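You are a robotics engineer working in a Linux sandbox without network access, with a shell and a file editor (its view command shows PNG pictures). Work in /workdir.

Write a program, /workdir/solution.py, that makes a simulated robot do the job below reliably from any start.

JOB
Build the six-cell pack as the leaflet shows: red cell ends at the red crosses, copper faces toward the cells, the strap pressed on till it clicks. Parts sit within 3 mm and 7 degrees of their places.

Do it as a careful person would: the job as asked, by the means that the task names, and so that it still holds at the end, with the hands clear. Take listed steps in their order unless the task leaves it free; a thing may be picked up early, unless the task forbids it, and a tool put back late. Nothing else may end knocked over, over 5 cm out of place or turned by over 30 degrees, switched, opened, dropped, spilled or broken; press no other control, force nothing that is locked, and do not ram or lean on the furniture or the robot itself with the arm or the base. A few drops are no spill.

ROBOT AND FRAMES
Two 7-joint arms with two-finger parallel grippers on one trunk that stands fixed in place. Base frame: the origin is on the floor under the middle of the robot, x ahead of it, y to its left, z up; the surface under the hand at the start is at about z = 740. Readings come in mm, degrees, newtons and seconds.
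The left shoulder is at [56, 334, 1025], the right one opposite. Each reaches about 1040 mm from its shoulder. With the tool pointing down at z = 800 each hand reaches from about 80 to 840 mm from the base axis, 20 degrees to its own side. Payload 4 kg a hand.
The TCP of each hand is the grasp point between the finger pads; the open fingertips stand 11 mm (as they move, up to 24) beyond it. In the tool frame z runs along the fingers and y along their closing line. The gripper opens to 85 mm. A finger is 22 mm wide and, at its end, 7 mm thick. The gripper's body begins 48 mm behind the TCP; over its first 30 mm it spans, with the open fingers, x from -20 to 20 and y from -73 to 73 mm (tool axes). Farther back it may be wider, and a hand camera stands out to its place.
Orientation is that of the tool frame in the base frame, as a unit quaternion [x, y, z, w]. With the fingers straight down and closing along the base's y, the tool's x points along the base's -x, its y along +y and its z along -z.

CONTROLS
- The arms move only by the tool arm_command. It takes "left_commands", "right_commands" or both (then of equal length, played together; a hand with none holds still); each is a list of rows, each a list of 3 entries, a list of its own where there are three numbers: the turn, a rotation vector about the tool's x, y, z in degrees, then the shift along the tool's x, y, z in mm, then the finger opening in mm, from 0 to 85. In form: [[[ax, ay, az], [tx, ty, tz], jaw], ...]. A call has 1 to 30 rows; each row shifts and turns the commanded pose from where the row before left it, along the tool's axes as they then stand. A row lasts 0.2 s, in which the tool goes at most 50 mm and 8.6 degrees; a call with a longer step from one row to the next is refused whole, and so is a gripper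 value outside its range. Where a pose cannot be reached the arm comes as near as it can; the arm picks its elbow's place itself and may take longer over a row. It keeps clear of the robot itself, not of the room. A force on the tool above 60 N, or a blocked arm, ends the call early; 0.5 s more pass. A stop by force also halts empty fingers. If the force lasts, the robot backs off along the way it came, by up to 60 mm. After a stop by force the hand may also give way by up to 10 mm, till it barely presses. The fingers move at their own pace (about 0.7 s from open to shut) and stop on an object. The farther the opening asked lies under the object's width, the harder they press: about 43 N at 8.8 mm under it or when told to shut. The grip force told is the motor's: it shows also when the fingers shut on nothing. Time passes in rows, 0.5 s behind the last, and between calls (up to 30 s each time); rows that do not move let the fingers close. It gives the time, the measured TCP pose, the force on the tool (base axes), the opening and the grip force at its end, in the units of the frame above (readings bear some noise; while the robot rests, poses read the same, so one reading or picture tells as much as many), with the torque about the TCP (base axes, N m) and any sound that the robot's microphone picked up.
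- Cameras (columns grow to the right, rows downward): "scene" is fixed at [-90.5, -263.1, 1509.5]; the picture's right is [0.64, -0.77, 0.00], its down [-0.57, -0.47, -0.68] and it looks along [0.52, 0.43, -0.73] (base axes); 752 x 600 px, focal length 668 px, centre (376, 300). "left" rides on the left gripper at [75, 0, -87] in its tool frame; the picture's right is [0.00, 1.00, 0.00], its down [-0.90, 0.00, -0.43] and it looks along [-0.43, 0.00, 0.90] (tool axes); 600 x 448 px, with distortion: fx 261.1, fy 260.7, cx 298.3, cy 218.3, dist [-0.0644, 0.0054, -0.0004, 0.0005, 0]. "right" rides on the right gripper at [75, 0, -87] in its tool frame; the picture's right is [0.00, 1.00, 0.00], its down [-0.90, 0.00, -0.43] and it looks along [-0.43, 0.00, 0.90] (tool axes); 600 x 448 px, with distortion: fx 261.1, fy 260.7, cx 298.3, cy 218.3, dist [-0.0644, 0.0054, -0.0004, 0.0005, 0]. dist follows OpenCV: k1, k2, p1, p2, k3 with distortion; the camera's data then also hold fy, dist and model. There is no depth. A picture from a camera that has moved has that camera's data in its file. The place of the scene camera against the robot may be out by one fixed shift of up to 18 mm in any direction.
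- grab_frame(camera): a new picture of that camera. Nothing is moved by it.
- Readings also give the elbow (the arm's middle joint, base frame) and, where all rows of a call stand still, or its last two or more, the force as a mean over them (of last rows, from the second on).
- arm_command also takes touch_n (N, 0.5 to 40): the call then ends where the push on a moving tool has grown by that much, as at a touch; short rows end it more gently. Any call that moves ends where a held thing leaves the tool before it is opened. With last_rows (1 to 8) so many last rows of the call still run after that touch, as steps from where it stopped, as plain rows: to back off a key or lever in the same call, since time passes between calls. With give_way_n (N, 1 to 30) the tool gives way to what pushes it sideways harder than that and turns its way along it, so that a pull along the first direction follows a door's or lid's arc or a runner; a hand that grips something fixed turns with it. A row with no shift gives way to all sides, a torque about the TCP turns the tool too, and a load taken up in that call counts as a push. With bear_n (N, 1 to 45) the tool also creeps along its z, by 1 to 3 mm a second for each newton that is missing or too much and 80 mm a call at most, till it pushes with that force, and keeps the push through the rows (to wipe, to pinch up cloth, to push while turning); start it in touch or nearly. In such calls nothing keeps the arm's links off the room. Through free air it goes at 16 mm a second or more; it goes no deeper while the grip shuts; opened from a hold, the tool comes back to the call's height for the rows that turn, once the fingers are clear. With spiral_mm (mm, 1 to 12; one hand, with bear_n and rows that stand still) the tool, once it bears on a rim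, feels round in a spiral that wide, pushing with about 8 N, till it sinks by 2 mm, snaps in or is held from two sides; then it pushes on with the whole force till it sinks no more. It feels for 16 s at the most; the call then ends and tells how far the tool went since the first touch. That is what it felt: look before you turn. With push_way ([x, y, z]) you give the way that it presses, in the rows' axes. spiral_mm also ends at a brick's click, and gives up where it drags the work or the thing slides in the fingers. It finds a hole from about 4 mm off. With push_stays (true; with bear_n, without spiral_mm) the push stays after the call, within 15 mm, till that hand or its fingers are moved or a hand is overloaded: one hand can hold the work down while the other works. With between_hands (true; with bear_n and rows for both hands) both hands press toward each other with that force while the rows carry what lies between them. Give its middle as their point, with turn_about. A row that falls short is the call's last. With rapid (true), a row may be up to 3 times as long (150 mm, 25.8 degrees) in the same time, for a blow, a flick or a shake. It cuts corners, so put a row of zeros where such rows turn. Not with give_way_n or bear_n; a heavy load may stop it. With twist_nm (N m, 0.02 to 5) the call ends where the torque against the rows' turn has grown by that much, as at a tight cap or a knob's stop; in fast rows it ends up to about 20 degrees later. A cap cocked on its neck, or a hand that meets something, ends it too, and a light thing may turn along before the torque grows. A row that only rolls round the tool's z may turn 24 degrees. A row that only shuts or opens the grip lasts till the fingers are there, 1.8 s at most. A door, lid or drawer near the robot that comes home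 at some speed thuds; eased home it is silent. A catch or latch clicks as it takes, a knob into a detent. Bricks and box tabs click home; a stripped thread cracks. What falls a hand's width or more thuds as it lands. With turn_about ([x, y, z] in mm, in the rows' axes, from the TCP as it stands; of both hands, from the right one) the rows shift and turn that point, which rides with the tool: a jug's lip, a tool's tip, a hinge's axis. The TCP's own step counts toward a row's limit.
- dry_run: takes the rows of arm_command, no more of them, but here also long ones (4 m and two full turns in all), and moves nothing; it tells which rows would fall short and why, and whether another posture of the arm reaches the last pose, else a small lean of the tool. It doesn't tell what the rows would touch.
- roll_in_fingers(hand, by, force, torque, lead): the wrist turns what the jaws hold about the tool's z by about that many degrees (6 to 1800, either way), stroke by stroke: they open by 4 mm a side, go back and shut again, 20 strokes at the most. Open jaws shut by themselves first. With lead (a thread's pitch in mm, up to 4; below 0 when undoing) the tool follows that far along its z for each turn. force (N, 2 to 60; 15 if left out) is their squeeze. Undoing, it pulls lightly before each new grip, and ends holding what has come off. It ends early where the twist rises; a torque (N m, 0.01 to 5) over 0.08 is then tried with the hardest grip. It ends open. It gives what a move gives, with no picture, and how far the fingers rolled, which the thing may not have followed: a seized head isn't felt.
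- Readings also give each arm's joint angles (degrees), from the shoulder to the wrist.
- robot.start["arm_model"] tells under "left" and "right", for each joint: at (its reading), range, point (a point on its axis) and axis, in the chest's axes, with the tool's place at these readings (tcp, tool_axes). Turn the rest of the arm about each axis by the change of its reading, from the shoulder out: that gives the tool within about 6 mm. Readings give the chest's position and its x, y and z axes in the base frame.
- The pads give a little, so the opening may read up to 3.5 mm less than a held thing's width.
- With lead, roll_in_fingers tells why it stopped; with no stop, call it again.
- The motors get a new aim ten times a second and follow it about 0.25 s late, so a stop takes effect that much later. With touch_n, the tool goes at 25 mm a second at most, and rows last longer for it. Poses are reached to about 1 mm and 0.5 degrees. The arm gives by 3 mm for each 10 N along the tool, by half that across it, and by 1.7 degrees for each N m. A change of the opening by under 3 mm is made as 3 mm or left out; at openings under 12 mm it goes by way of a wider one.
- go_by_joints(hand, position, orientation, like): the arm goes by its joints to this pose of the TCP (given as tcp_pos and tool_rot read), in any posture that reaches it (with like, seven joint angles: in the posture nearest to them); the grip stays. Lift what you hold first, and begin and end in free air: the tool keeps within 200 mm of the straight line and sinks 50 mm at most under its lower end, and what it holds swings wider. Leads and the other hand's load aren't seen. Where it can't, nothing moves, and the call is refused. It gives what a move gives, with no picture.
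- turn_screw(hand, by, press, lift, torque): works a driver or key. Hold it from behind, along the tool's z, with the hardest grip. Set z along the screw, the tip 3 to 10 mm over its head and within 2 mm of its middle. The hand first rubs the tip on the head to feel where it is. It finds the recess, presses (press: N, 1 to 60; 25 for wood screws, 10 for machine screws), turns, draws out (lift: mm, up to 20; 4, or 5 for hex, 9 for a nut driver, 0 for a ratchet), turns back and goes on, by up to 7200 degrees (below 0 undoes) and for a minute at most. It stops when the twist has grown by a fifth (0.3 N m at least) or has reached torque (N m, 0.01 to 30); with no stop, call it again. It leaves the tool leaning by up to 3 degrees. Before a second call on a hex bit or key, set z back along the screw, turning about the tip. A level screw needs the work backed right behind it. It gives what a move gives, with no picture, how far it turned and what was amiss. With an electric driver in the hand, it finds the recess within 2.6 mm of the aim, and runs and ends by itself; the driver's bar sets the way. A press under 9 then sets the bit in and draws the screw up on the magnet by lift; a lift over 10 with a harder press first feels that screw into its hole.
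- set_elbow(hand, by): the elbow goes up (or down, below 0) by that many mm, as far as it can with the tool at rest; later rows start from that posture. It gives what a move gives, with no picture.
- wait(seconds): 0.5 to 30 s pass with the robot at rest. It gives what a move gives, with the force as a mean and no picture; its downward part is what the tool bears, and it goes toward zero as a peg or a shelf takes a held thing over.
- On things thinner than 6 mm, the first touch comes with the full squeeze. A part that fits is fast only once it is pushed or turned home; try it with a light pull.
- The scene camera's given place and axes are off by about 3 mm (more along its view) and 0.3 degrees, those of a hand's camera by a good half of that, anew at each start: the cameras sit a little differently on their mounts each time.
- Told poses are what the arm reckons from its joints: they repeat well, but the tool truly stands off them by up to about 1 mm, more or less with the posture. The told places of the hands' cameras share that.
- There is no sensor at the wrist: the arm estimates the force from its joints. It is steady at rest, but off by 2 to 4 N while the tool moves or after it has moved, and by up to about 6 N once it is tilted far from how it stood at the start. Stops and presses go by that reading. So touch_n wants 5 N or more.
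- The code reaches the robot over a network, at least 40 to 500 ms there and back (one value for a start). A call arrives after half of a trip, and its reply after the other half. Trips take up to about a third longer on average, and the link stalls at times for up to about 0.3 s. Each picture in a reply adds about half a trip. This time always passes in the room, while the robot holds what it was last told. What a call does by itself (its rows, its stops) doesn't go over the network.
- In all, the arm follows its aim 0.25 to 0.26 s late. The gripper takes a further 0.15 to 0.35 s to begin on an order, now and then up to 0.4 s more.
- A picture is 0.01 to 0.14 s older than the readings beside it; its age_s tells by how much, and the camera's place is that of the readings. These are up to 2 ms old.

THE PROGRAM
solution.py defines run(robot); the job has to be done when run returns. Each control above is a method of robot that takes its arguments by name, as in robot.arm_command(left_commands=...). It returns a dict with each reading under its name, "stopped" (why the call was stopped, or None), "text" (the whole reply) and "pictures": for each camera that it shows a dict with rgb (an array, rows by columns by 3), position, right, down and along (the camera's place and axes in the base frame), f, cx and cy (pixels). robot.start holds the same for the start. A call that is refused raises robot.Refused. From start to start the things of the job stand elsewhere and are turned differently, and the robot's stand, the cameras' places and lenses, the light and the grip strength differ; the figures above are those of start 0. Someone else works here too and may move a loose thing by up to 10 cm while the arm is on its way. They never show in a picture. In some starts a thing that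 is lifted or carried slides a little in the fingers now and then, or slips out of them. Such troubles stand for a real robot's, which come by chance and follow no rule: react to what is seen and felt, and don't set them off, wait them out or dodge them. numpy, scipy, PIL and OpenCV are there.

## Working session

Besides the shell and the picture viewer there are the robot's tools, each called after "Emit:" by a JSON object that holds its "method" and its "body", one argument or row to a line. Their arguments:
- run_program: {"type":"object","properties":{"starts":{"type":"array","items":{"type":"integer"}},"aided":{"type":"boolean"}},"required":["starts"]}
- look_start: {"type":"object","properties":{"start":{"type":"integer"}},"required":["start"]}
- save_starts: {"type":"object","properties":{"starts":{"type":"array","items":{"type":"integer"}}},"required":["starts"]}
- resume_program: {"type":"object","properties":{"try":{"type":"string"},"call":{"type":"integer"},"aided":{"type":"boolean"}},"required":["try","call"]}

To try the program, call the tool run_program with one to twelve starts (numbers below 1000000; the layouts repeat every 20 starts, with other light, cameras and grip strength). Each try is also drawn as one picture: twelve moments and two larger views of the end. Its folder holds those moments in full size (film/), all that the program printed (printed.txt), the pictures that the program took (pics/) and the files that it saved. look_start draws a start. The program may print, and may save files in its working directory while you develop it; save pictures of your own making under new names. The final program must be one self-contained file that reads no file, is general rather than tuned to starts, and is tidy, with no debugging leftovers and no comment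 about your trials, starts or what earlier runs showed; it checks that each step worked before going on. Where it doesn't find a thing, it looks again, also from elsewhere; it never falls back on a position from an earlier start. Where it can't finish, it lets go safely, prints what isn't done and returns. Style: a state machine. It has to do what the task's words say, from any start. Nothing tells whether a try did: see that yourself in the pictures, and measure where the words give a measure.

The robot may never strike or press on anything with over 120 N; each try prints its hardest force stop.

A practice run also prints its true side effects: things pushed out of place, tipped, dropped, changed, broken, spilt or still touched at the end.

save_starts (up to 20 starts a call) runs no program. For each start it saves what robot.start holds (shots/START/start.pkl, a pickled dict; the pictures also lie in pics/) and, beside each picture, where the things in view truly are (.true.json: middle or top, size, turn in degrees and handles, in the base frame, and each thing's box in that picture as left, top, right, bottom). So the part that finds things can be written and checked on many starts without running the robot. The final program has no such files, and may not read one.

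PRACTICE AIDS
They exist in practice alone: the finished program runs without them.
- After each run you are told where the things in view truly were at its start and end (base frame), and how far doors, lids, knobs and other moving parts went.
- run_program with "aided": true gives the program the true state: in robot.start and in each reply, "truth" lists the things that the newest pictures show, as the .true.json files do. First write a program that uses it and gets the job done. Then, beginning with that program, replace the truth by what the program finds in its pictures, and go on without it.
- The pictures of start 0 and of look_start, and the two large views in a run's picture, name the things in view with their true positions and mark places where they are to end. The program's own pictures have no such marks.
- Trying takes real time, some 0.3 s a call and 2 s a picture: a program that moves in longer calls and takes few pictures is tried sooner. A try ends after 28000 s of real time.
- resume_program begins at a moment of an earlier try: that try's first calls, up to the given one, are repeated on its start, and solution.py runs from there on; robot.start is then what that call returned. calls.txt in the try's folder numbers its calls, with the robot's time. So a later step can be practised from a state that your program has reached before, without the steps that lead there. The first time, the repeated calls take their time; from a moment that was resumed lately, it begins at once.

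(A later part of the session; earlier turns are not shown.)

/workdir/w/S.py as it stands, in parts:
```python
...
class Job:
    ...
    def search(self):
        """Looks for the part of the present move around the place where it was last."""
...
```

```bash
cd /workdir; cat src/e_find.py src/g_arm.py
```

```text
# ---------------------------------------------------------------- finding parts

GRID = 2.0


def rests(shape):
    """The ways a part can rest: on the table, on a board, or on the cells."""
    supports = [np.eye(4), shift(z=BOARD_HEIGHT), shift(z=FLOOR + 2 * CELL_RADIUS)]
    if shape in CONTACTS:
        on_edge = shift(z=shape.corners[:, 0].max()) @ turn(y=90)
        return (supports[:2] + [support @ shift(z=HALF_THICK) @ turn(x=90) for support in supports]
                + [support @ on_edge for support in supports[:2]])
    if shape is CELL:
        return [support @ shift(z=CELL_RADIUS) for support in supports]
    return supports if shape is STRAP else supports[:1]


def body_colour(shape):
    return "pack" if shape.name == "cradle" else shape.colour


def best_views(views, point, count):
    """The nearest views that show the point, from places that differ."""
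    ring = point + np.c_[np.vstack([circle(14.0, 6), (0, 0)]), np.zeros(7)]
    ranked = sorted((np.linalg.norm(view.eye - point) + 400.0 * (1.0 - shown), index)
                    for index, view in enumerate(views)
                    for shown in [pick(view.clear, view.project(ring)).mean()] if shown > 0.55)
    chosen = []
    for _, index in ranked:
        if all(np.linalg.norm(views[index].eye - view.eye) > 40.0 for view in chosen):
            chosen.append(views[index])
    return chosen[:count]


def coverage(view, parts):
    covered = np.zeros(view.size[::-1], np.uint8)
    for part in parts:
        covered |= view.silhouette(part.shape.solids, part.pose)
    return covered


def unexplained(view, known):
    """The mask of the pixels that show neither the hand nor one of the known parts."""
    return view.clear * (cv2.dilate(coverage(view, known), np.ones((3, 3), np.uint8)) == 0)


def seeds(shape, valid, area, thorough):
    """Places where all views show the shape's colour a little above the table, over a fitting area."""
    corner = (area[0], area[2])
    size = (int((area[1] - area[0]) / GRID), int((area[3] - area[2]) / GRID))
    coloured = {view: view.mask(body_colour(shape)) * mask for view, mask in valid.items()}
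    agreed = np.zeros(size, np.float32)
    for height in (6.0, 13.0, 20.0, 32.0):
        shown, seen = (sum(view.onto_plane(images[view], TABLE_Z + height, corner, GRID, size) for view in valid)
                       for images in (coloured, valid))
        agreed = np.maximum(agreed, cv2.blur(shown / (seen + 0.25), (3, 3)))
    labels, _ = ndimage.label(agreed > (0.5 if thorough else 0.62))
    thin, middle, long = np.sort(np.ptp(shape.corners, axis=0))
    places = []
    for label, window in enumerate(ndimage.find_objects(labels), 1):
        cells = (np.argwhere(labels[window] == label) + (window[0].start, window[1].start)) * GRID + corner
        if not 0.2 * thin * long < len(cells) * GRID ** 2 < (9.0 if thorough else 2.5) * middle * long:
            continue
        while len(cells) * GRID ** 2 > 0.2 * thin * long:
            places.append(cells[np.linalg.norm(cells - cells.mean(axis=0), axis=1).argmin()])
            cells = cells[np.linalg.norm(cells - places[-1], axis=1) > 1.2 * shape.radius]
    return places


def guesses(shape, views, valid, place):
    """The best pose near the place for each way of resting, by the overlap of the silhouettes."""
    large = shape.radius > 50
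    cell = 4.0 if large else GRID
    half, spare = int(1.2 * shape.radius / cell) + 8, int(min(0.9 * shape.radius, 60.0) / cell)
    z = TABLE_Z + 12.0
    evidence = []
    for view, mask in zip(views, valid):
        signed = (2.0 * view.mask(body_colour(shape)) - 1.0) * mask
        evidence.append(view.onto_plane(signed, z, place - cell * (half + spare), cell, (2 * (half + spare) + 1,) * 2))
    found = []
    for rest in rests(shape):
        symmetric = rest[2, 2] > 0.5
        trials = []
        for yaw in np.arange(0, 180 if symmetric else 360, 6 if large else 18):
            pose = shift(*place, TABLE_Z) @ turn(z=yaw) @ rest
            pose = shift(*(place - carry(pose, shape.centre)[:2])) @ pose
            overlap = 0.0
            for view, signed in zip(views, evidence):
                stamp = np.zeros((2 * half + 1,) * 2, np.uint8)
                for solid in shape.hull:
                    corners = carry(pose, solid.corners) - view.eye
                    shadow = view.eye[:2] + corners[:, :2] * (z - view.eye[2]) / corners[:, 2:]
                    fill_hull(stamp, ((shadow - place) / cell + half)[:, ::-1])
                stamp = 1.7 * stamp - 0.7 * cv2.dilate(stamp, np.ones((5, 5), np.uint8))
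                overlap = overlap + cv2.matchTemplate(signed, stamp.astype(np.float32), cv2.TM_CCORR)
            offset = np.array(np.unravel_index(overlap.argmax(), overlap.shape)) - spare
            trials.append((overlap.max(), shift(*(cell * offset)) @ pose))
        found.append(max(trials, key=lambda trial: trial[0]))
    return [Part(shape, pose) for _, pose in sorted(found, key=lambda trial: -trial[0])]


def filling(part, views, others):
    """The share of the part's silhouettes that does not show bare wood or a wrong colour."""
    shown = seen = 0.0
    points = carry(part.pose, part.shape.core)
    for view in views:
        pixels = view.project(points)
        weights = pick(view.clear, pixels)
        for other in neighbours(part, others):
            weights *= ~other.shape.hides(other.pose, points, view.eye)
        shown += (weights * ramp(pick(view.mask(body_colour(part.shape)), pixels), 0.2, 0.6)).sum()
        seen += weights.sum()
    return shown / max(seen, 1.0)


def settle(part, views, others, wobble):
    """Fits the part, turns it the way its patches tell, and gives how well it then matches, 0 to 1."""
    views = copies(views)
    slack = LEVEL if part.shape.name in ("cradle", "strap") else LOOSE
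    share, _ = fit(part, views, others, slack, wobble=wobble, reaches=(7, 4))
    if share < 0.2:
        return 0.0
    if sense(part, views, others) < -0.03:
        part.pose = part.pose @ turn(z=180)
    share, count = fit(part, views, others, slack, wobble=wobble, reaches=(4, 2.5, 2.5))
    if part.shape is CELL:
        part.pose = level_cell(part.pose)
    lowest = carry(part.pose, part.shape.corners)[:, 2].min() - TABLE_Z
    return share * filling(part, views, others) * ramp(count, 10, 40) * ramp(lowest, -10.0, -5.0)


def level_cell(pose):
    """The cell's pose, rolled so that its z axis points up."""
    return pose @ turn(x=-math.degrees(math.atan2(pose[2, 1], pose[2, 2])))


def area_around(place, depth, width):
    return place[0] - depth, place[0] + depth, place[1] - width, place[1] + width


def find(shape, views, known, bench, area, thorough):
    """Parts of this shape that the views show besides the known ones, each with its match; best first."""
    valid = {view: unexplained(view, [part for part in known if part.shape is not CRADLE or not thorough])
             for view in views}
    found = []
    for place in itertools.filterfalse(bench.on_leaflet, seeds(shape, valid, area, thorough)):
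        near = best_views(views, np.r_[place, TABLE_Z + 12.0], 5)
        fresh = [part for _, part in found]
        if len(near) < 2 or any(np.linalg.norm(part.centre[:2] - place) < 10.0 for part in fresh):
            continue
        masks = [valid[view] * unexplained(view, fresh) for view in near[:3]]
        match, best = 0.0, None
        for part in guesses(shape, near[:3], masks, place)[:3]:
            if match < 0.85 and filling(part, near, known + fresh) > 0.6:
                match, best = max((match, best), (settle(part, near, known + fresh, SHAKY), part), key=lambda t: t[0])
        if match > 0.3 and not any(overlaps(best, other) for other in known + fresh):
            found.append((match, best))
    return sorted(found, key=lambda trial: -trial[0])


def overlaps(part, other):
    points = carry(inverse(other.pose) @ part.pose, part.shape.core)
    return np.mean(np.min([solid.distance(points) for solid in other.shape.solids], axis=0) < 0.0) > 0.25


# ---------------------------------------------------------------- arms

class Trouble(Exception):
    """A step did not work; the state machine looks again and goes on from what it sees."""


@dataclass
class Posture:
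    elbow: np.ndarray
    roll: float             # of the wrist
    strain: float


def nearing(value, easy, limit):
    """0 on the easy side, growing to 1 at the limit."""
    return max(0.0, (value - easy) / (limit - easy))


class Arm:
    """One arm: where it can go with its elbow up, and straight moves of its tool."""

    ROW_MM, ROW_DEGREES, ROWS_PER_CALL = 40.0, 7.5, 30
    ROLL_LIMIT, TOUCH = 170.0, 7.0

    def __init__(self, robot, readings, name):
        self.robot, self.readings, self.name = robot, readings, name
        model = robot.start["arm_model"][name]
        joints = np.array(model["point"], float)
        self.shoulder = robot.start["chest position"] + joints[1] @ np.array(robot.start["chest axes"])
        self.upper = np.linalg.norm(joints[3] - joints[1])
        self.fore = np.linalg.norm(joints[5] - joints[3])
        self.hand = np.linalg.norm(model["tcp"] - joints[5])
        self.mirror = np.sign(model["axis"][0][2])
        self.side = np.sign(self.shoulder[1])
        self.jaw, self.held_width = OPEN, None
        self.camera = Camera()
        self.aim, self.heard = self.pose, ""

    def reading(self, name):
        return self.readings[f"{self.name}_{name}"]

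    @property
    def pose(self):
        pose = shift(*self.reading("tcp_pos"))
        pose[:3, :3] = Rotation.from_quat(self.reading("tool_rot")).as_matrix()
        return pose

    @property
    def width(self):
        return self.reading("gripper_width")

    def posture(self, pose):
        """The arm's posture for a tool pose, or None where that is not well in reach."""
        axis = pose[:3, 2]
        wrist = pose[:3, 3] - self.hand * axis
        span = wrist - self.shoulder
        reach, level = np.linalg.norm(span), math.hypot(span[0], span[1])
        nearness = [nearing(reach, 600.0, self.upper + self.fore - 14.0), nearing(reach, 320.0, 262.0),
                    nearing(level, 220.0, 190.0), nearing(span[0], 100.0, 60.0),
                    nearing(-self.side * heading(span), 56.0, 70.0)]
        if max(nearness) >= 1.0:
            return None
        rise = math.atan2(span[2], level) + math.acos(
            (self.upper ** 2 + reach ** 2 - self.fore ** 2) / (2 * self.upper * reach))
        outward = np.array([span[0] / level, span[1] / level, 0.0])
        elbow = self.shoulder + self.upper * (math.cos(rise) * outward + [0, 0, math.sin(rise)])
        forearm = unit(wrist - elbow)
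        hinge = unit(np.cross(forearm, axis))
        bend, swivel = angle_between(forearm, axis), angle_between(hinge, [-outward[1], outward[0], 0.0])
        nearness += [nearing(bend, 36.0, 22.0), nearing(bend, 98.0, 110.0), nearing(swivel, 95.0, 115.0)]
        if max(nearness) >= 1.0:
            return None
        return Posture(elbow, math.degrees(math.atan2(-hinge @ pose[:3, 0], -hinge @ pose[:3, 1])), sum(nearness))

    def strain(self, pose):
        """A cost for coming near the ends of the arm's range."""
        posture = self.posture(pose)
        if posture is None or abs(posture.roll) >= self.ROLL_LIMIT:
            return math.inf
        return 12.0 * (posture.strain + nearing(abs(posture.roll), 150.0, self.ROLL_LIMIT))

    def reaches(self, pose):
        return self.strain(pose) < math.inf

    def hub(self, pose):
        """A pose in the same direction, with the fingers down, at a height and distance that come easy."""
        outward = pose[:2, 3] - self.shoulder[:2]
        place = self.shoulder[:2] + unit(outward) * np.clip(np.linalg.norm(outward), 350.0, 470.0)
        return fingers_down(*place, max(pose[2, 3], 930.0), heading(pose[:3, 1]) - 90.0)

    def routes(self, goal):
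        """Ways to the goal that the arm can follow, the lowest first: up, across and down, as legs of poses."""
        start = self.aim
        for by_hub, floor in itertools.product((False, True), TABLE_Z + np.array([0, 70, 95, 125, 165, 210, 260])):
            first, last = (at_height(pose, max(pose[2, 3], floor)) for pose in (start, goal))
            stops = [start, first] + ([self.hub(first), self.hub(last)] if by_hub else []) + [last, goal]
            for turns in (0, 1, -1):
                legs = [self.line(a, b, turns * (index == len(stops) // 2 - 1))
                        for index, (a, b) in enumerate(zip(stops, stops[1:]))]
                if self.can_follow(sum(legs, [])):
                    yield legs
                    break

    def line(self, start, goal, turns=0, step=ROW_MM):
        """Poses on the straight way to goal, with so many more whole turns about the vertical."""
        change = goal[:3, :3] @ start[:3, :3].T
        yaw = math.degrees(math.atan2(change[1, 0] - change[0, 1], change[0, 0] + change[1, 1])) + 360 * turns
        lean = rotation_vector(inverse(start) @ turn(z=-yaw) @ goal)
        way = goal[:3, 3] - start[:3, 3]
        count = max(1, math.ceil(np.linalg.norm(way) / step),
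                    math.ceil((abs(yaw) + np.linalg.norm(lean)) / self.ROW_DEGREES))
        poses = []
        for share in np.arange(1, count + 1) / count:
            pose = turn(z=share * yaw) @ start @ turn(*(share * lean))
            pose[:3, 3] = start[:3, 3] + share * way
            poses.append(pose)
        return poses

    def can_follow(self, poses):
        """Whether the arm, once in its range, stays there along these poses, and its wrist ends unwound."""
        postures = list(itertools.dropwhile(lambda posture: posture is None, map(self.posture, [self.aim] + poses)))
        if not postures or any(posture is None for posture in postures):
            return False
        rolls = np.abs(np.unwrap([-self.mirror * self.reading("joint angles")[6]]
                                 + [posture.roll for posture in postures], period=360.0)[1:])
        return rolls[-1] < self.ROLL_LIMIT + 4.0 and rolls.max() < max(self.ROLL_LIMIT + 4.0, rolls[0] + 6.0)

    def rows(self, poses):
        steps = [inverse(a) @ b for a, b in zip([self.aim] + poses, poses)]
        return {f"{self.name}_commands": [
            [rotation_vector(step).round(4).tolist(), step[:3, 3].round(4).tolist(), self.jaw] for step in steps]}

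    def is_free(self, poses):
        """Whether a dry run finds these poses in reach, and clear of the robot itself."""
        stride = math.ceil(len(poses) / self.ROWS_PER_CALL)
        return "every row is in reach" in self.robot.dry_run(**self.rows(poses[::-stride][::-1]))["text"]

    def note(self, reply):
        """Takes in a reply's readings; gives the reason of a stop, if any.

        Rows start from the commanded pose, around which the measured one scatters: small
        differences correct the aim only in part.
        """
        self.readings.update(reply)
        self.heard += "".join(line for line in reply["text"].splitlines() if line.startswith("heard"))
        errors = np.r_[self.pose[:3, 3] - self.aim[:3, 3], rotation_vector(self.pose @ inverse(self.aim))]
        errors *= np.where(np.abs(errors) > (1.0 if reply["stopped"] else 2.5), 1.0, 0.2)
        self.aim = shift(*(self.aim[:3, 3] + errors[:3])) @ turn(*rotation_vector(turn(*errors[3:]) @ self.aim))
        if self.held_width and self.width < self.held_width - 4.0:
            raise Trouble("the part left the fingers")
        return reply["stopped"]

    def wait(self, seconds=0.5):
        self.note(self.robot.wait(seconds=seconds))

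    def follow(self, poses, rest=0, **options):
        """Runs through the poses, then stands for some rows; gives the reason of a stop, if any."""
        poses = poses + (poses[-1:] or [self.aim]) * rest
        for first in range(0, len(poses), self.ROWS_PER_CALL):
            batch = poses[first:first + self.ROWS_PER_CALL]
            reply = self.robot.arm_command(**self.rows(batch), **options)
            self.aim = batch[-1]
            if self.note(reply):
                return reply["stopped"]
        return None

    def move(self, goal, step=ROW_MM, rest=1, **options):
        return self.follow(self.line(self.aim, goal, step=step), rest, **options)

    def rise(self, height, step=10.0):
        return self.move(shift(z=height) @ self.aim, step)

    def feel_to(self, goal, step=2.0):
        """Moves slowly until a touch; gives how far above the goal the tool ended."""
        if self.move(goal, step, rest=0, touch_n=self.TOUCH):
            self.wait()
        return self.pose[2, 3] - goal[2, 3]

    def set_jaw(self, width):
        self.jaw, self.held_width = float(width), None
        self.follow([], rest=1)

    def raise_elbow(self):
        posture = self.posture(self.pose)
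        if posture is not None and np.linalg.norm(posture.elbow - self.reading("elbow")) > 130.0:
            lack = posture.elbow[2] - self.reading("elbow")[2]
            try:
                self.note(self.robot.set_elbow(hand=self.name, by=float(max(lack, 20.0))))
            except self.robot.Refused:
                pass

    @property
    def wound(self):
        """Whether the shoulder has tipped over backward, where its first joint soon comes to its end."""
        swing, lift = self.reading("joint angles")[:2]
        return abs(swing) > 125.0 or lift < -15.0

    def unwind(self, pose):
        """Takes the same tool pose with the elbow up and the shoulder forward."""
        swing, roll = heading(pose[:3, 3] - self.shoulder), self.posture(pose).roll
        like = [float(self.mirror * swing), 20.0, 0.0, 85.0, 0.0, 75.0, float(-self.mirror * roll)]
        try:
            self.note(self.robot.go_by_joints(hand=self.name, position=pose[:3, 3].tolist(), like=like,
                                              orientation=Rotation.from_matrix(pose[:3, :3]).as_quat().tolist()))
        except self.robot.Refused as refusal:
            print(f"the {self.name} arm stays wound up: {refusal}")

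    def look(self):
        """A picture from the hand's camera, with the arm at rest."""
        self.wait()
        picture = self.robot.grab_frame(camera=self.name)["pictures"][self.name]
        return View(self.camera, picture, self.pose, self.width)
```

```bash
cd /workdir; cat src/a_geom.py src/h_plan.py src/f_room.py
```

```text
"""Builds the six-cell pack: cells, links, terminals, strap.

Lengths are in mm, angles in degrees, poses are 4 x 4 matrices in the base frame.
"""
import copy
import itertools
import math
from collections import Counter
from dataclasses import dataclass, replace
from functools import lru_cache

import cv2
import numpy as np
from scipy import ndimage
from scipy.spatial import ConvexHull
from scipy.spatial.transform import Rotation

TABLE_Z = 740.0
BOARD_HEIGHT = 8.0
BENCH = (170.0, 790.0, -500.0, 500.0)      # x and y range in which parts are looked for


# ---------------------------------------------------------------- poses

def shift(x=0.0, y=0.0, z=0.0):
    pose = np.eye(4)
    pose[:3, 3] = x, y, z
    return pose


def turn(x=0.0, y=0.0, z=0.0):
    """The pose of a rotation vector."""
    pose = np.eye(4)
    pose[:3, :3] = cv2.Rodrigues(np.radians([float(x), float(y), float(z)]))[0]
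    return pose


def inverse(pose):
    back = np.eye(4)
    back[:3, :3] = pose[:3, :3].T
    back[:3, 3] = -pose[:3, 3] @ pose[:3, :3]
    return back


def carry(pose, points):
    return np.asarray(points, float) @ pose[:3, :3].T + pose[:3, 3]


def rotation_vector(pose):
    sines = np.array([pose[2, 1] - pose[1, 2], pose[0, 2] - pose[2, 0], pose[1, 0] - pose[0, 1]]) / 2
    angle = math.atan2(np.linalg.norm(sines), (np.trace(pose[:3, :3]) - 1) / 2)
    if angle > 3.0:
        return np.degrees(Rotation.from_matrix(pose[:3, :3]).as_rotvec())
    return np.degrees(sines) / np.sinc(angle / math.pi)


def twist_of(pose):
    return np.concatenate([pose[:3, 3], rotation_vector(pose)])


def nudge(step):
    """The pose of a shift (first three numbers) and a turn (last three)."""
    return shift(*step[:3]) @ turn(*step[3:])


def heading(vector):
    return math.degrees(math.atan2(vector[1], vector[0]))


def unit(vectors):
    vectors = np.asarray(vectors, float)
    return vectors / np.maximum(np.linalg.norm(vectors, axis=-1, keepdims=True), 1e-9)


def angle_between(a, b):
    return math.degrees(math.acos(np.clip(np.dot(a, b), -1.0, 1.0)))


def fingers_down(x, y, z, yaw=0.0):
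    """A tool pose; at yaw 0 the jaws close along y and the camera is on the robot's side."""
    return shift(x, y, z) @ turn(z=yaw) @ np.diag([-1.0, 1.0, -1.0, 1.0])


def at_height(pose, z):
    return shift(z=z - pose[2, 3]) @ pose


# ---------------------------------------------------------------- grips and plans

TIP_GAP = 1.2       # between the fingertips and the underside of a lying part
LYING = (turn(x=90), turn(x=-96), turn(y=90), turn(y=-90))      # copper up, on its copper and tab, on either edge


@dataclass(eq=False)
class Grip:
    tool: np.ndarray        # the tool's pose in the part's frame
    width: float
    seats: bool             # whether the part can go into its seat when held like this
    cost: float = 0.0


def grip_pair(across, approach, tips, width, seats=False):
    """The two grips, half a turn apart, that close along across with the fingertips at tips."""
    pair = []
    for sign in (1, -1):
        tool = shift(*(np.array(tips, float) - fingertip(width) * np.array(approach)))
        tool[:3, :3] = np.array([np.cross(sign * np.array(across), approach), sign * np.array(across), approach]).T
        pair.append(Grip(tool, width, seats))
    return pair


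def square_grips(shape):
    """The grips that come square onto one of the part's faces."""
    x, y, z = np.eye(3)
    if shape is CELL:
        return grip_pair(x, -z, (0, 0, -4.5), 2 * CELL_HALF, True) + grip_pair(y, -z, (0, 0, -6), 2 * CELL_RADIUS)
    if shape is STRAP:
        tips = (0, 0, STRAP_THICK + 1.5)
        return grip_pair(x, -z, tips, 2 * RIB_HALF, True) + grip_pair(y, -z, tips, 8.0)
    length, tab = (np.ptp(solid.corners[:, 0]) for solid in shape.hull)
    height, tips = shape.corners[:, 2].max(), (0, 0, BODY_HEIGHT + 2.0)
    found = grip_pair(x, -z, tips, tab, True) + grip_pair(y, -z, tips, 2 * HALF_THICK)
    for face in (1, -1):
        low = face * (TIP_GAP - HALF_THICK)
        found += grip_pair(x, -face * y, (0, low, PAD_HALF + 2.0), length)
        found += grip_pair(z, -face * y, (0, low, height / 2), height)
        found += grip_pair(x, -face * y, (0, low, BODY_HEIGHT + PAD_HALF + 2.0), tab)
        for end in (1, -1) if shape is LINK else ():
            found += grip_pair(z, -face * y, (end * (tab / 2 + PAD_HALF + 2.0), low, BODY_HEIGHT / 2), BODY_HEIGHT)
    for edge in (1, -1):
        found += grip_pair(y, -edge * x, (-edge * 4.0, 0, COPPER_TOP + PAD_HALF + 1.0), 2 * HALF_THICK)
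    return found


def slanted_grips(shape):
    """Grips on a link or terminal that clear the table both while it lies, flat or on edge, and once it stands."""
    x, y, _ = np.eye(3)
    found = []
    for side, angle in itertools.product((1, -1), np.radians([35.0, 55.0])):
        sine, cosine = math.sin(angle), math.cos(angle)
        tips = (0, side * (TIP_GAP - HALF_THICK + PAD_HALF * cosine), 2.0 + PAD_HALF * sine)
        found += grip_pair(x, (0, -side * sine, -cosine), tips, np.ptp(shape.corners[:, 0]))
        tips = (0, 0, COPPER_TOP + 1.5 + PAD_HALF * sine)
        found += grip_pair(y, (-side * sine, 0, -cosine), tips, 2 * HALF_THICK)
    return found


def leaning(grip, angle):
    """The grip, tipped about its closing line with the fingertips' corners no deeper than before."""
    tips = shift(z=fingertip(grip.width))
    lift = shift(x=math.copysign(3.0, angle), z=-PAD_HALF * abs(math.sin(math.radians(angle))))
    return Grip(grip.tool @ tips @ lift @ turn(y=angle) @ inverse(tips), grip.width, False, cost=35.0)


@lru_cache(maxsize=None)
def grips(shape):
    square = square_grips(shape)
    return (square + (slanted_grips(shape) if shape in CONTACTS else [])
            + [leaning(grip, angle) for grip in square for angle in (-22.0, 22.0)])


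@dataclass
class Hold:
    cost: float
    tool: np.ndarray
    opening: float


@dataclass
class Move:
    """Take a part and bring it to its seat or, where there is none, to a pose on the table."""
    cost: float
    arm: Arm
    grip: Grip
    target: np.ndarray
    seat: Part = None
    part: Part = None
    hold: Hold = None
    sweeps: int = 0
    given_up: bool = False


def in_cradle(part, pack):
    return np.all(np.abs(carry(inverse(pack.pose), part.centre)[:2]) < (40.0, 100.0))


class Planner:
    """Chooses the arm and the grip for one part, and a stop on the table where one grip won't do."""

    ROOM_COSTS = ((-6.0, 400.0), (-0.01, 150.0), (0.0, 70.0), (3.0, 30.0), (6.0, 10.0), (12.0, 3.0), (21.0, 0.0))
    SINK_COSTS = ((0.0, 0.0), (4.0, 32.0), (6.0, 140.0))
    OPENINGS = ((WIDE, 0.0), (7.0, 15.0))       # how much wider than the part, and the cost of it
    ON_BOARD = 20.0                             # for each mm that an open finger would land too early
    REGRIP, CHANGE_OF_ARM = 45.0, 8.0

    def __init__(self, job, part):
        self.part, self.arms, self.active, self.failed = part, job.arms, job.active, job.failed_holds
        others = [other for other in job.loose if other is not part]
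        self.terrain, self.around_pack = Terrain(job.bench, others + job.built), Terrain(job.bench, others)
        self.picks = self.holds(part.pose, in_cradle(part, job.pack))

    def holds(self, pose, inside=False):
        """The holds on the part at this pose, by arm and grip."""
        found = {}
        for grip in grips(self.part.shape):
            tool = pose @ grip.tool
            if tool[2, 2] > -0.42:
                continue
            sunk = 0.8 - self.terrain.above_ground(carry(tool, pad_points(grip.width)))
            tool = shift(z=max(sunk, 0.0)) @ tool
            strains = {arm: arm.strain(tool) + arm.strain(shift(z=55.0) @ tool) for arm in self.arms}
            if sunk > self.SINK_COSTS[-1][0] or min(strains.values()) == math.inf:
                continue
            cost, opening = self.opening(tool, grip.width, self.around_pack if inside and grip.seats else self.terrain)
            cost += grip.cost + np.interp(sunk, *zip(*self.SINK_COSTS)) + 20.0 * (1.0 + tool[2, 2])
            found.update({(arm, grip): Hold(cost + strain, tool, opening)
                          for arm, strain in strains.items() if cost + strain < math.inf})
        return found

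    def opening(self, tool, width, terrain):
        """The cost of the hand's tight room at this pose, and the opening with which it is least."""
        best, shut = (math.inf, None), terrain.room(carry(tool, pad_points(width)))
        for wider, cost in self.OPENINGS:
            if cost < best[0]:
                hand = carry(tool, hand_points(width + wider))
                pads, linkage = np.split(hand, [len(pad_points(width + wider))])
                if terrain.above_ground(linkage) >= 6.0:
                    cost += self.ON_BOARD * max(0.0, -terrain.above_ground(pads))
                    cost += np.interp(min(terrain.room(hand), shut), *zip(*self.ROOM_COSTS), left=math.inf)
                    best = (cost, width + wider) if cost < best[0] else best
        return best

    def stops(self):
        """Poses of the part on free spots of the table."""
        shape, pose = self.part.shape, self.part.pose
        attitudes = rests(shape)[:1]
        if shape in CONTACTS and pose[2, 2] < 0.7:
            lying = max(LYING, key=lambda attitude: attitude[2, :3] @ pose[2, :3])
            attitudes.append(shift(z=-carry(lying, shape.corners)[:, 2].min()) @ lying)
        for spot, yaw, attitude in itertools.product(self.terrain.free_spots(shape.radius + 18.0),
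                                                     range(0, 360, 30), attitudes):
            rest = turn(z=yaw) @ attitude
            yield shift(*(spot - carry(rest, shape.centre)[:2]), TABLE_Z) @ rest

    def failures(self, arm, grip):
        return sum((who, how) == (arm, grip) and np.linalg.norm(place - self.part.centre) < 8.0
                   for who, how, place in self.failed)

    def best(self, endings):
        moves = [replace(ending, part=self.part, hold=self.picks[key],
                         cost=ending.cost + self.picks[key].cost + self.CHANGE_OF_ARM * (ending.arm is not self.active)
                         + 60.0 * self.failures(*key))
                 for key, ending in endings.items() if key in self.picks]
        return min(moves, key=lambda move: move.cost, default=None)

    def seatings(self, seat, pack):
        endings = {}
        for half_turn in (0, 180) if seat.shape is STRAP else (0,):
            target = pack.pose @ seat.pose @ turn(z=half_turn)
            for (arm, grip), hold in self.holds(target, inside=True).items():
                cost = hold.cost + 10.0 * (hold.tool[0, 0] > 0.5)       # the cradle shows best from the near side
                if grip.seats and ((arm, grip) not in endings or cost < endings[arm, grip].cost):
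                    endings[arm, grip] = Move(cost, arm, grip, target, seat)
        return endings

    def direct(self, seat, pack):
        return self.best(self.seatings(seat, pack))

    def by_stops(self, seat, pack):
        """The first move of the cheapest way to the seat, with up to two stops on the table."""
        endings, stops = self.seatings(seat, pack), [(rest, self.holds(rest)) for rest in self.stops()]
        for rest, holds in stops * 2:
            onward = min((hold.cost + endings[key].cost for key, hold in holds.items() if key in endings),
                         default=math.inf)
            self.offer(endings, rest, holds, onward + self.REGRIP)
        return self.best(endings)

    def aside(self):
        """A move that just takes the part out of the way."""
        endings = {}
        for rest in self.stops():
            if np.linalg.norm(carry(rest, self.part.shape.centre) - self.part.centre) > 60.0:
                self.offer(endings, rest, self.holds(rest), 0.0)
        return self.best(endings)

    @staticmethod
    def offer(endings, rest, holds, onward):
        for key, hold in holds.items():
            if hold.cost + onward < (endings[key].cost if key in endings else math.inf):
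                endings[key] = Move(hold.cost + onward, *key, rest)


# ---------------------------------------------------------------- what stands on the bench

class Bench:
    """Maps of the table: the leaflets, the boards, and how high the other kits' things may be."""

    AREA, CELL = (100.0, 940.0, -720.0, 720.0), 3.0
    LEVELS = np.r_[2.0:62.0:4.0, 62.0:134.0:6.0]
    LEAFLET_WIDTH = 420.0
    LEAFLET = ((-2.0, 0.0), (125.0, 270.0), (195.0, 0.0))      # its section: depth behind the foot, height

    def __init__(self, views):
        self.corner = np.array(self.AREA[::2])
        self.size = tuple(int((high - low) / self.CELL) for low, high in (self.AREA[:2], self.AREA[2:]))
        self.places = self.corner + self.CELL * np.moveaxis(np.indices(self.size), 0, -1)
        self.free = np.zeros((len(self.LEVELS),) + self.size, bool)
        self.brown, self.wood = np.zeros((2,) + self.size, np.float32)
        self.leaflets = self.find_leaflets(views)
        self.slopes = np.zeros(self.size, np.float32)
        for foot, length in self.leaflets:
            depth, along, _ = np.moveaxis(carry(inverse(foot), np.dstack([self.places, self.slopes])), -1, 0)
            height = np.interp(depth, *zip(*self.LEAFLET)) * (along > -self.CELL) * (along < length + self.CELL)
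            self.slopes = np.maximum(self.slopes, height.astype(np.float32))

    def lay(self, view, image, height=0.0):
        return view.onto_plane(image, TABLE_Z + height, self.corner, self.CELL, self.size)

    def cells(self, points):
        index = np.round((points[..., :2] - self.corner) / self.CELL).astype(int)
        return tuple(np.moveaxis(np.clip(index, 0, np.array(self.size) - 1), -1, 0))

    def on_leaflet(self, place):
        return self.slopes[self.cells(place)] > 0

    def find_leaflets(self, views):
        """Each leaflet's foot: a frame at its right end with y along it, and its length."""
        seen = sum(self.lay(view, view.clear) for view in views) + 0.1
        paper, wood = (sum(self.lay(view, view.clear * view.mask(name)) for view in views) / seen
                       for name in ("paper", "wood"))
        bare = np.minimum(wood, 1.0 - paper)

        def ahead(image, depth):
            rows = int(depth / self.CELL) // 2
            return ndimage.uniform_filter1d(image, 2 * rows + 1, axis=0, origin=-rows)

        sheet = ((paper > 0.6) & (ahead(paper, 12.0) > 0.6) & (ahead(paper, 130.0) > 0.4)
                 & (ahead(bare, 130.0) < 0.17) & (self.places[..., 0] > 400.0))
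        columns = np.flatnonzero(sheet.any(axis=0))
        points = self.places[sheet.argmax(axis=0)[columns], columns] - (self.CELL, 0.0)
        leaflets = []
        while len(points) > 30:
            runs = []
            for a, b in zip(points[::3], points[20::3]):
                slope = np.clip((b[0] - a[0]) / (b[1] - a[1]), -0.5, 0.5)
                on_line = points[np.abs(points[:, 0] - a[0] - slope * (points[:, 1] - a[1])) < 4.0]
                runs += np.split(on_line, np.flatnonzero(np.diff(on_line[:, 1]) > 36.0) + 1)
            run = max(runs, key=len)
            if len(run) < 25:
                break
            slope, offset = np.polyfit(run[:, 1], run[:, 0], 1)
            ends = [run[0, 1], run[-1, 1]]
            for end, step in ((0, -self.CELL), (1, self.CELL)):
                while ends[1] - ends[0] < self.LEAFLET_WIDTH and bare[self.cells(
                        np.array([offset + slope * ends[end] + 20.0, ends[end]]))] < 0.3:
                    ends[end] += step
            foot = shift(offset + slope * ends[0], ends[0], TABLE_Z) @ turn(z=-math.degrees(math.atan(slope)))
            leaflets.append((foot, (ends[1] - ends[0]) * math.hypot(1.0, slope)))
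            points = points[(points[:, 1] < ends[0] - 12.0) | (points[:, 1] > ends[1] + 12.0)]
        return leaflets

    def learn(self, view, known):
        """Space holds no strange thing where the view sees wood or a known thing through it."""
        covered = coverage(view, known)
        for foot, length in self.leaflets:
            sheet = Solid([(depth, y, height) for depth, height in self.LEAFLET for y in (-4.0, length + 4.0)])
            covered |= view.silhouette([sheet], foot)
        covered = cv2.dilate(covered, DISC) > 0
        bright = view.tints[0]
        wood = (view.mask("wood") > 0.5) | (view.rgb[..., 1] > 240) & (view.tints[2] > 0.06)
        even = wood & (bright > 0.7 * cv2.morphologyEx(bright, cv2.MORPH_CLOSE, np.ones((11, 11), np.uint8)))
        low, high = (cv2.erode(255 * ((mask | covered) * view.clear).astype(np.uint8), np.ones((size, size), np.uint8))
                     for mask, size in ((wood, 3), (even, 5)))
        for free, height in zip(self.free, self.LEVELS):
            if TABLE_Z + height < view.eye[2] - 50.0:
                free |= self.lay(view, low if height < 16.0 else high, height) > 250
        bare = cv2.erode(view.clear * (wood & ~covered), np.ones((5, 5), np.uint8))
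        self.wood += self.lay(view, bare, BOARD_HEIGHT)
        self.brown += self.lay(view, bare * view.mask("brown"), BOARD_HEIGHT)

    def boards(self):
        brown = cv2.GaussianBlur(self.brown, (0, 0), 1.3) > 0.45 * cv2.GaussianBlur(self.wood, (0, 0), 1.3) + 0.02
        return cv2.morphologyEx(brown.astype(np.uint8), cv2.MORPH_OPEN, np.ones((5, 5), np.uint8)) > 0

    def off_table(self):
        labels, _ = ndimage.label(~self.free[0])
        return np.isin(labels, labels[0][labels[0] > 0])

    def heights(self):
        """The height of the leaflets and of strange things: of what is not free and stands on the table."""
        heights = self.slopes
        on_table = ~ndimage.binary_dilation(self.off_table(), iterations=6)
        standing = on_table
        for free, height in zip(self.free, self.LEVELS):
            standing = ~free & (on_table if height < 24.0 else ndimage.binary_dilation(standing))
            heights = np.maximum(heights, (height + 3.0) * standing)
        return heights.astype(np.float32)


class Terrain:
    """Tells how much room there is between some points and what stands on the bench."""

    MARGINS = (0.0, 3.0, 6.0, 12.0, 21.0)

    def __init__(self, bench, parts):
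        self.bench = bench
        self.ground = BOARD_HEIGHT * bench.boards()
        self.things = bench.heights()
        for part in parts:
            for solid in part.shape.solids:
                corners = carry(part.pose, solid.corners)
                footprint = np.zeros(bench.size, np.uint8)
                fill_hull(footprint, ((corners[:, :2] - bench.corner) / bench.CELL)[:, ::-1])
                self.things = np.maximum(self.things, footprint * np.float32(corners[:, 2].max() - TABLE_Z))
        layers = []
        for margin in self.MARGINS:
            disc = cv2.getStructuringElement(cv2.MORPH_ELLIPSE, (2 * round(margin / bench.CELL) + 1,) * 2)
            layers.append(TABLE_Z + cv2.dilate(np.where(self.things > 0, self.things + 0.7 * margin, -50.0), disc))
        self.layers = np.dstack(layers)

    def room(self, points):
        """The widest margin that the points keep; below 0, how deep they stick in something."""
        depths = (self.layers[self.bench.cells(points)] - points[:, 2:]).max(axis=0)
        return -depths[0] if depths[0] > 0 else self.MARGINS[np.sum(depths <= 0) - 1]

    def above_ground(self, points):
        return (points[:, 2] - TABLE_Z - self.ground[self.bench.cells(points)]).min()

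    def free_spots(self, radius):
        """Some places on the near part of the table with so much bare wood around them."""
        bare = (self.things == 0) & (self.ground == 0) & ~self.bench.off_table()
        x, y = np.moveaxis(self.bench.places, -1, 0)
        space = ndimage.distance_transform_edt(bare) * self.bench.CELL * (x > 250) * (x < 520) * (np.abs(y) < 330)
        merit = np.where(space > min(radius, space.max() - 3.0), np.minimum(space, radius + 45.0) + 0.03 * x, 0.0)
        spots = []
        while merit.any() and len(spots) < 5:
            spots.append(self.bench.places[np.unravel_index(merit.argmax(), merit.shape)])
            merit[np.linalg.norm(self.bench.places - spots[-1], axis=-1) < 90.0] = 0.0
        return spots
```

```bash
cd /workdir; grep -h -B0 "fit cradle" runs/02[2456]_*/log.txt | wc -l; python - <<'E'
import glob,re,collections
import numpy as np
S=collections.defaultdict(list)
for f in sorted(glob.glob('/workdir/runs/02[24]_*/log.txt')):
    st='';part=''
    for l in open(f):
        if 'STATE' in l: st=l.split()[-1]
        m=re.search(r'move (cell|link|strap|red|black)',l)
        if m: part=m.group(1)
        m=re.search(r'fit cradle (\d+) ([\d.]+) (\d+)',l)
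        if m: S[st,part if st in('aim','verify') else ''].append((float(m.group(2)),int(m.group(3))))
for k,v in sorted(S.items()):
    a=np.array(v); print(k,len(a),np.sort(a[:,0])[:6],'med',np.median(a[:,0]),'count min',np.sort(a[:,1])[:3])
E
cat w/t20.out
```

```text
1987
('aim', 'black') 14 [0.85 0.91 0.93 0.94 0.94 0.95] med 0.955 count min [297. 306. 307.]
('aim', 'cell') 96 [0.87 0.91 0.92 0.92 0.92 0.93] med 0.98 count min [114. 116. 116.]
('aim', 'link') 82 [0.81 0.82 0.85 0.85 0.87 0.89] med 0.97 count min [223. 292. 292.]
('aim', 'red') 14 [0.76 0.84 0.88 0.89 0.91 0.94] med 0.95 count min [114. 124. 274.]
('aim', 'strap') 14 [0.77 0.8  0.85 0.86 0.89 0.89] med 0.9 count min [269. 272. 284.]
('calibrate', '') 32 [0.93 0.95 0.95 0.95 0.95 0.95] med 0.97 count min [1860. 1907. 2267.]
('inspect', '') 16 [0.73 0.77 0.79 0.8  0.8  0.81] med 0.84 count min [637. 643. 671.]
('search', '') 13 [0.65 0.65 0.67 0.68 0.73 0.74] med 0.74 count min [231. 248. 280.]
('verify', 'black') 14 [0.71 0.77 0.79 0.81 0.84 0.86] med 0.87 count min [119. 140. 146.]
('verify', 'cell') 96 [0.88 0.9  0.9  0.91 0.91 0.91] med 0.96 count min [146. 147. 148.]
('verify', 'link') 80 [0.55 0.59 0.6  0.66 0.78 0.79] med 0.93 count min [114. 114. 119.]
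('verify', 'red') 14 [0.74 0.79 0.8  0.85 0.85 0.87] med 0.875 count min [113. 125. 138.]
('verify', 'strap') 14 [0.57 0.62 0.76 0.79 0.84 0.85] med 0.875 count min [ 79.  86. 110.]
black terminal False 34 true [0.66 0.68 0.71 0.71 0.71 0.73 0.74 0.75] med 0.78 false [0.55 0.56 0.59 0.6  0.64 0.64]
black terminal True 34 true [0.66 0.68 0.71 0.71 0.71 0.73 0.74 0.74] med 0.78 false [0.59 0.59 0.6  0.64 0.68 0.8 ]
017_start50 black terminal False 0.74 0.64 [522.0, 531.0, 754.0]
024_start130 black terminal False 0.66 0.59 [370.0, 313.0, 765.0]
024_start130 black terminal True 0.66 0.59 [370.0, 313.0, 765.0]
```

```bash
cd /workdir; grep -n "fit cradle\|STATE\|feel off\|truth" runs/026_start151/log.txt | sed -n 1,400p | grep -n "" | tail -150 | cut -c1-190 | head -90
```

```text
251:500:[ 922.3] STATE aim
252:502:[ 927.7]     truth cradle 514 -61 759 y-90 t0; rminal 543 6 807 y-90 t0;
253:504:[ 927.7]     fit cradle 1 0.90 289 at [513.6 -61.3 759.1] d [-0.3 -0.4  0.2] [-0.  -0.  -0.1]
254:506:[ 929.7] STATE insert
255:508:[ 935.6]     feel off [ 0.7 -0.   9.3] Fz -1 w 13.9
256:509:[ 943.8]     feel off [ 0.5 -0.3  1.5] Fz 2 w 13.9
257:510:[ 943.8] STATE release
258:511:[ 948.7] STATE verify
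259:513:[ 951.5]     truth cradle 514 -62 759 y-89 t0; rminal 486 5 764 y-89 t0;
260:514:[ 951.5]     fit cradle 1 0.87 144 at [514.3 -62.3 759.2] d [ 0.7 -1.   0.1] [-0.  -0.   0.3]
261:516:[ 951.5] STATE choose
262:517:[ 951.5] STATE inspect
263:519:[ 954.8]     truth cradle 514 -62 759 y-89 t0;
264:521:[ 957.8]     truth cradle 514 -62 759 y-89 t0;
265:523:[ 960.6]     truth cradle 514 -62 759 y-89 t0;
266:525:[ 967.9]     truth cradle 514 -62 759 y-89 t0;
267:526:[ 967.9]     fit cradle 4 0.83 760 at [513.6 -61.9 759.1] d [-0.7  0.3 -0.1] [-0.  -0.  -0.1]
268:540:[ 967.9] STATE choose
269:542:[ 967.9] STATE examine
270:544:[ 977.7]     truth  strap 272 -210 749 y-97 t0;
271:546:[ 980.5]     truth  strap 272 -210 749 y-97 t0;
272:548:[ 980.5] STATE grasp
273:549:[ 985.9]     feel off [-0.  -0.2 -0.4] Fz -0 w 66.7
274:550:[ 990.2] STATE aim
275:552:[ 995.1]     truth cradle 514 -62 759 y-89 t0;  strap 543 -62 797 y-89 t0;
276:554:[ 995.1]     fit cradle 1 0.88 297 at [513.7 -61.9 759. ] d [ 0.1  0.1 -0.1] [ 0. -0.  0.]
277:556:[ 997.9] STATE insert
278:558:[1001.5]     feel off [ 0.   0.1 13.9] Fz 1 w 52.1
279:560:[1010.9]     feel off [ 1.2 -1.  11.8] Fz 2 w 52.1
280:562:[1020.6]     feel off [ 1.7 -0.3 11.9] Fz 1 w 52.1
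281:563:[1020.6] STATE aim
282:565:[1023.8]     truth cradle 514 -62 759 y-90 t0;  strap 549 -45 798 y-90 t1;
283:567:[1023.8]     fit cradle 1 0.55 296 at [513.1 -50.7 759. ] d [-5.9 -5.8  0. ] [-0.  -0.  -0.1]
284:568:[1025.6] STATE insert
285:570:[1029.1]     feel off [ 0.8 -0.5 14.9] Fz 1 w 52.1
286:572:[1038.4]     feel off [ 0.8 -0.8 13.1] Fz 2 w 52.1
287:574:[1048.0]     feel off [ 2.2 -1.4 13.2] Fz 0 w 52.1
288:575:[1048.0] STATE aim
289:577:[1051.2]     truth cradle 515 -66 759 y-89 t0;  strap 542 -52 798 y-89 t2;
290:579:[1051.2]     fit cradle 1 0.52 285 at [513.7 -53.3 758.9] d [ 0.6 -2.6 -0.1] [-0.  -0.   0.2]
291:580:[1052.8] STATE insert
292:582:[1056.6]     feel off [-0.1  0.6 13.5] Fz 3 w 52.1
293:584:[1066.1]     feel off [ 0.6 -0.8 13. ] Fz 2 w 52.1
294:586:[1075.7]     feel off [ 0.8 -0.8 13.2] Fz 3 w 52.1
295:587:[1075.7] STATE aim
296:589:[1078.9]     truth cradle 515 -70 759 y-89 t0;  strap 545 -54 796 y-89 t3;
297:591:[1078.9]     fit cradle 1 0.61 298 at [514.3 -57.8 758.9] d [ 0.6 -4.5  0. ] [-0. -0.  0.]
298:592:[1080.5] STATE insert
299:594:[1083.7]     feel off [ 1.2 -0.4 15.7] Fz 2 w 52.1
300:596:[1093.0]     feel off [ 1.4 -0.8 12.7] Fz -1 w 52.1
301:598:[1102.8]     feel off [ 0.9 -1.4 13.7] Fz 2 w 52.1
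302:599:[1102.8] STATE put_back
303:600:[1104.2] STATE set_down
304:602:[1107.9]     truth  strap 298 -187 782 y-60 t3;
305:605:[1113.4]     feel off [0.1 0.  8.7] Fz 1 w 52.1
306:606:[1118.3] STATE choose
307:608:[1118.3] STATE examine
308:610:[1121.2]     truth  strap 297 -187 749 y-60 t0;
309:612:[1124.0]     truth  strap 297 -187 749 y-60 t0;
310:614:[1124.0] STATE grasp
311:615:[1128.9]     feel off [-0.4 -0.5 -0.3] Fz 0 w 66.7
312:616:[1133.2] STATE aim
313:618:[1137.8]     truth cradle 516 -73 759 y-89 t0;  strap 542 -56 797 y-89 t0;
314:620:[1137.8]     fit cradle 1 0.53 230 at [515.3 -60.  758.9] d [ 1.  -2.1 -0. ] [-0.  -0.   0.3]
315:621:[1139.4] STATE insert
316:623:[1143.3]     feel off [ 0.3  0.4 11.3] Fz -2 w 52.1
317:625:[1152.8]     feel off [ 1.1 -0.5 10.4] Fz 2 w 52.1
318:627:[1162.3]     feel off [ 1.7 -1.3 10.5] Fz 4 w 52.1
319:628:[1162.3] STATE aim
320:630:[1165.5]     truth cradle 516 -73 759 y-89 t0;  strap 545 -59 798 y-89 t2;
321:632:[1165.5]     fit cradle 1 0.57 298 at [514.9 -60.6 758.9] d [-0.4 -0.7 -0. ] [-0.  -0.   0.1]
322:633:[1167.1] STATE insert
323:635:[1170.6]     feel off [ 0.1  0.7 12.9] Fz 1 w 52.1
324:637:[1179.9]     feel off [ 1.2 -1.1 11.7] Fz 0 w 52.1
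325:639:[1189.5]     feel off [ 0.6 -0.5 12. ] Fz 3 w 52.1
326:640:[1189.5] STATE aim
327:642:[1192.7]     truth cradle 517 -76 759 y-89 t0;  strap 545 -62 799 y-88 t2;
328:644:[1192.7]     fit cradle 1 0.59 297 at [515.5 -62.6 758.8] d [ 0.6 -2.  -0.1] [-0.  -0.   0.2]
329:645:[1194.3] STATE insert
330:647:[1197.8]     feel off [ 0.5 -0.3 14.6] Fz -1 w 52.1
331:649:[1207.2]     feel off [ 1.2 -1.3 13.1] Fz -1 w 52.1
332:651:[1216.5]     feel off [ 2.6 -0.5 13.2] Fz 1 w 52.1
333:652:[1216.5] STATE aim
334:654:[1219.7]     truth cradle 517 -79 759 y-88 t0;  strap 545 -64 797 y-88 t3;
335:656:[1219.7]     fit cradle 1 0.57 296 at [516.  -67.  758.8] d [ 0.5 -4.4  0. ] [-0.  -0.   0.1]
336:657:[1221.2] STATE insert
337:659:[1224.8]     feel off [ 0.5 -0.5 15.5] Fz 2 w 52.1
338:661:[1234.2]     feel off [ 0.7 -0.4 13.3] Fz 1 w 52.1
339:663:[1243.9]     feel off [ 2.1 -0.8 14.2] Fz 2 w 52.1
340:664:[1243.9] STATE put_back
```

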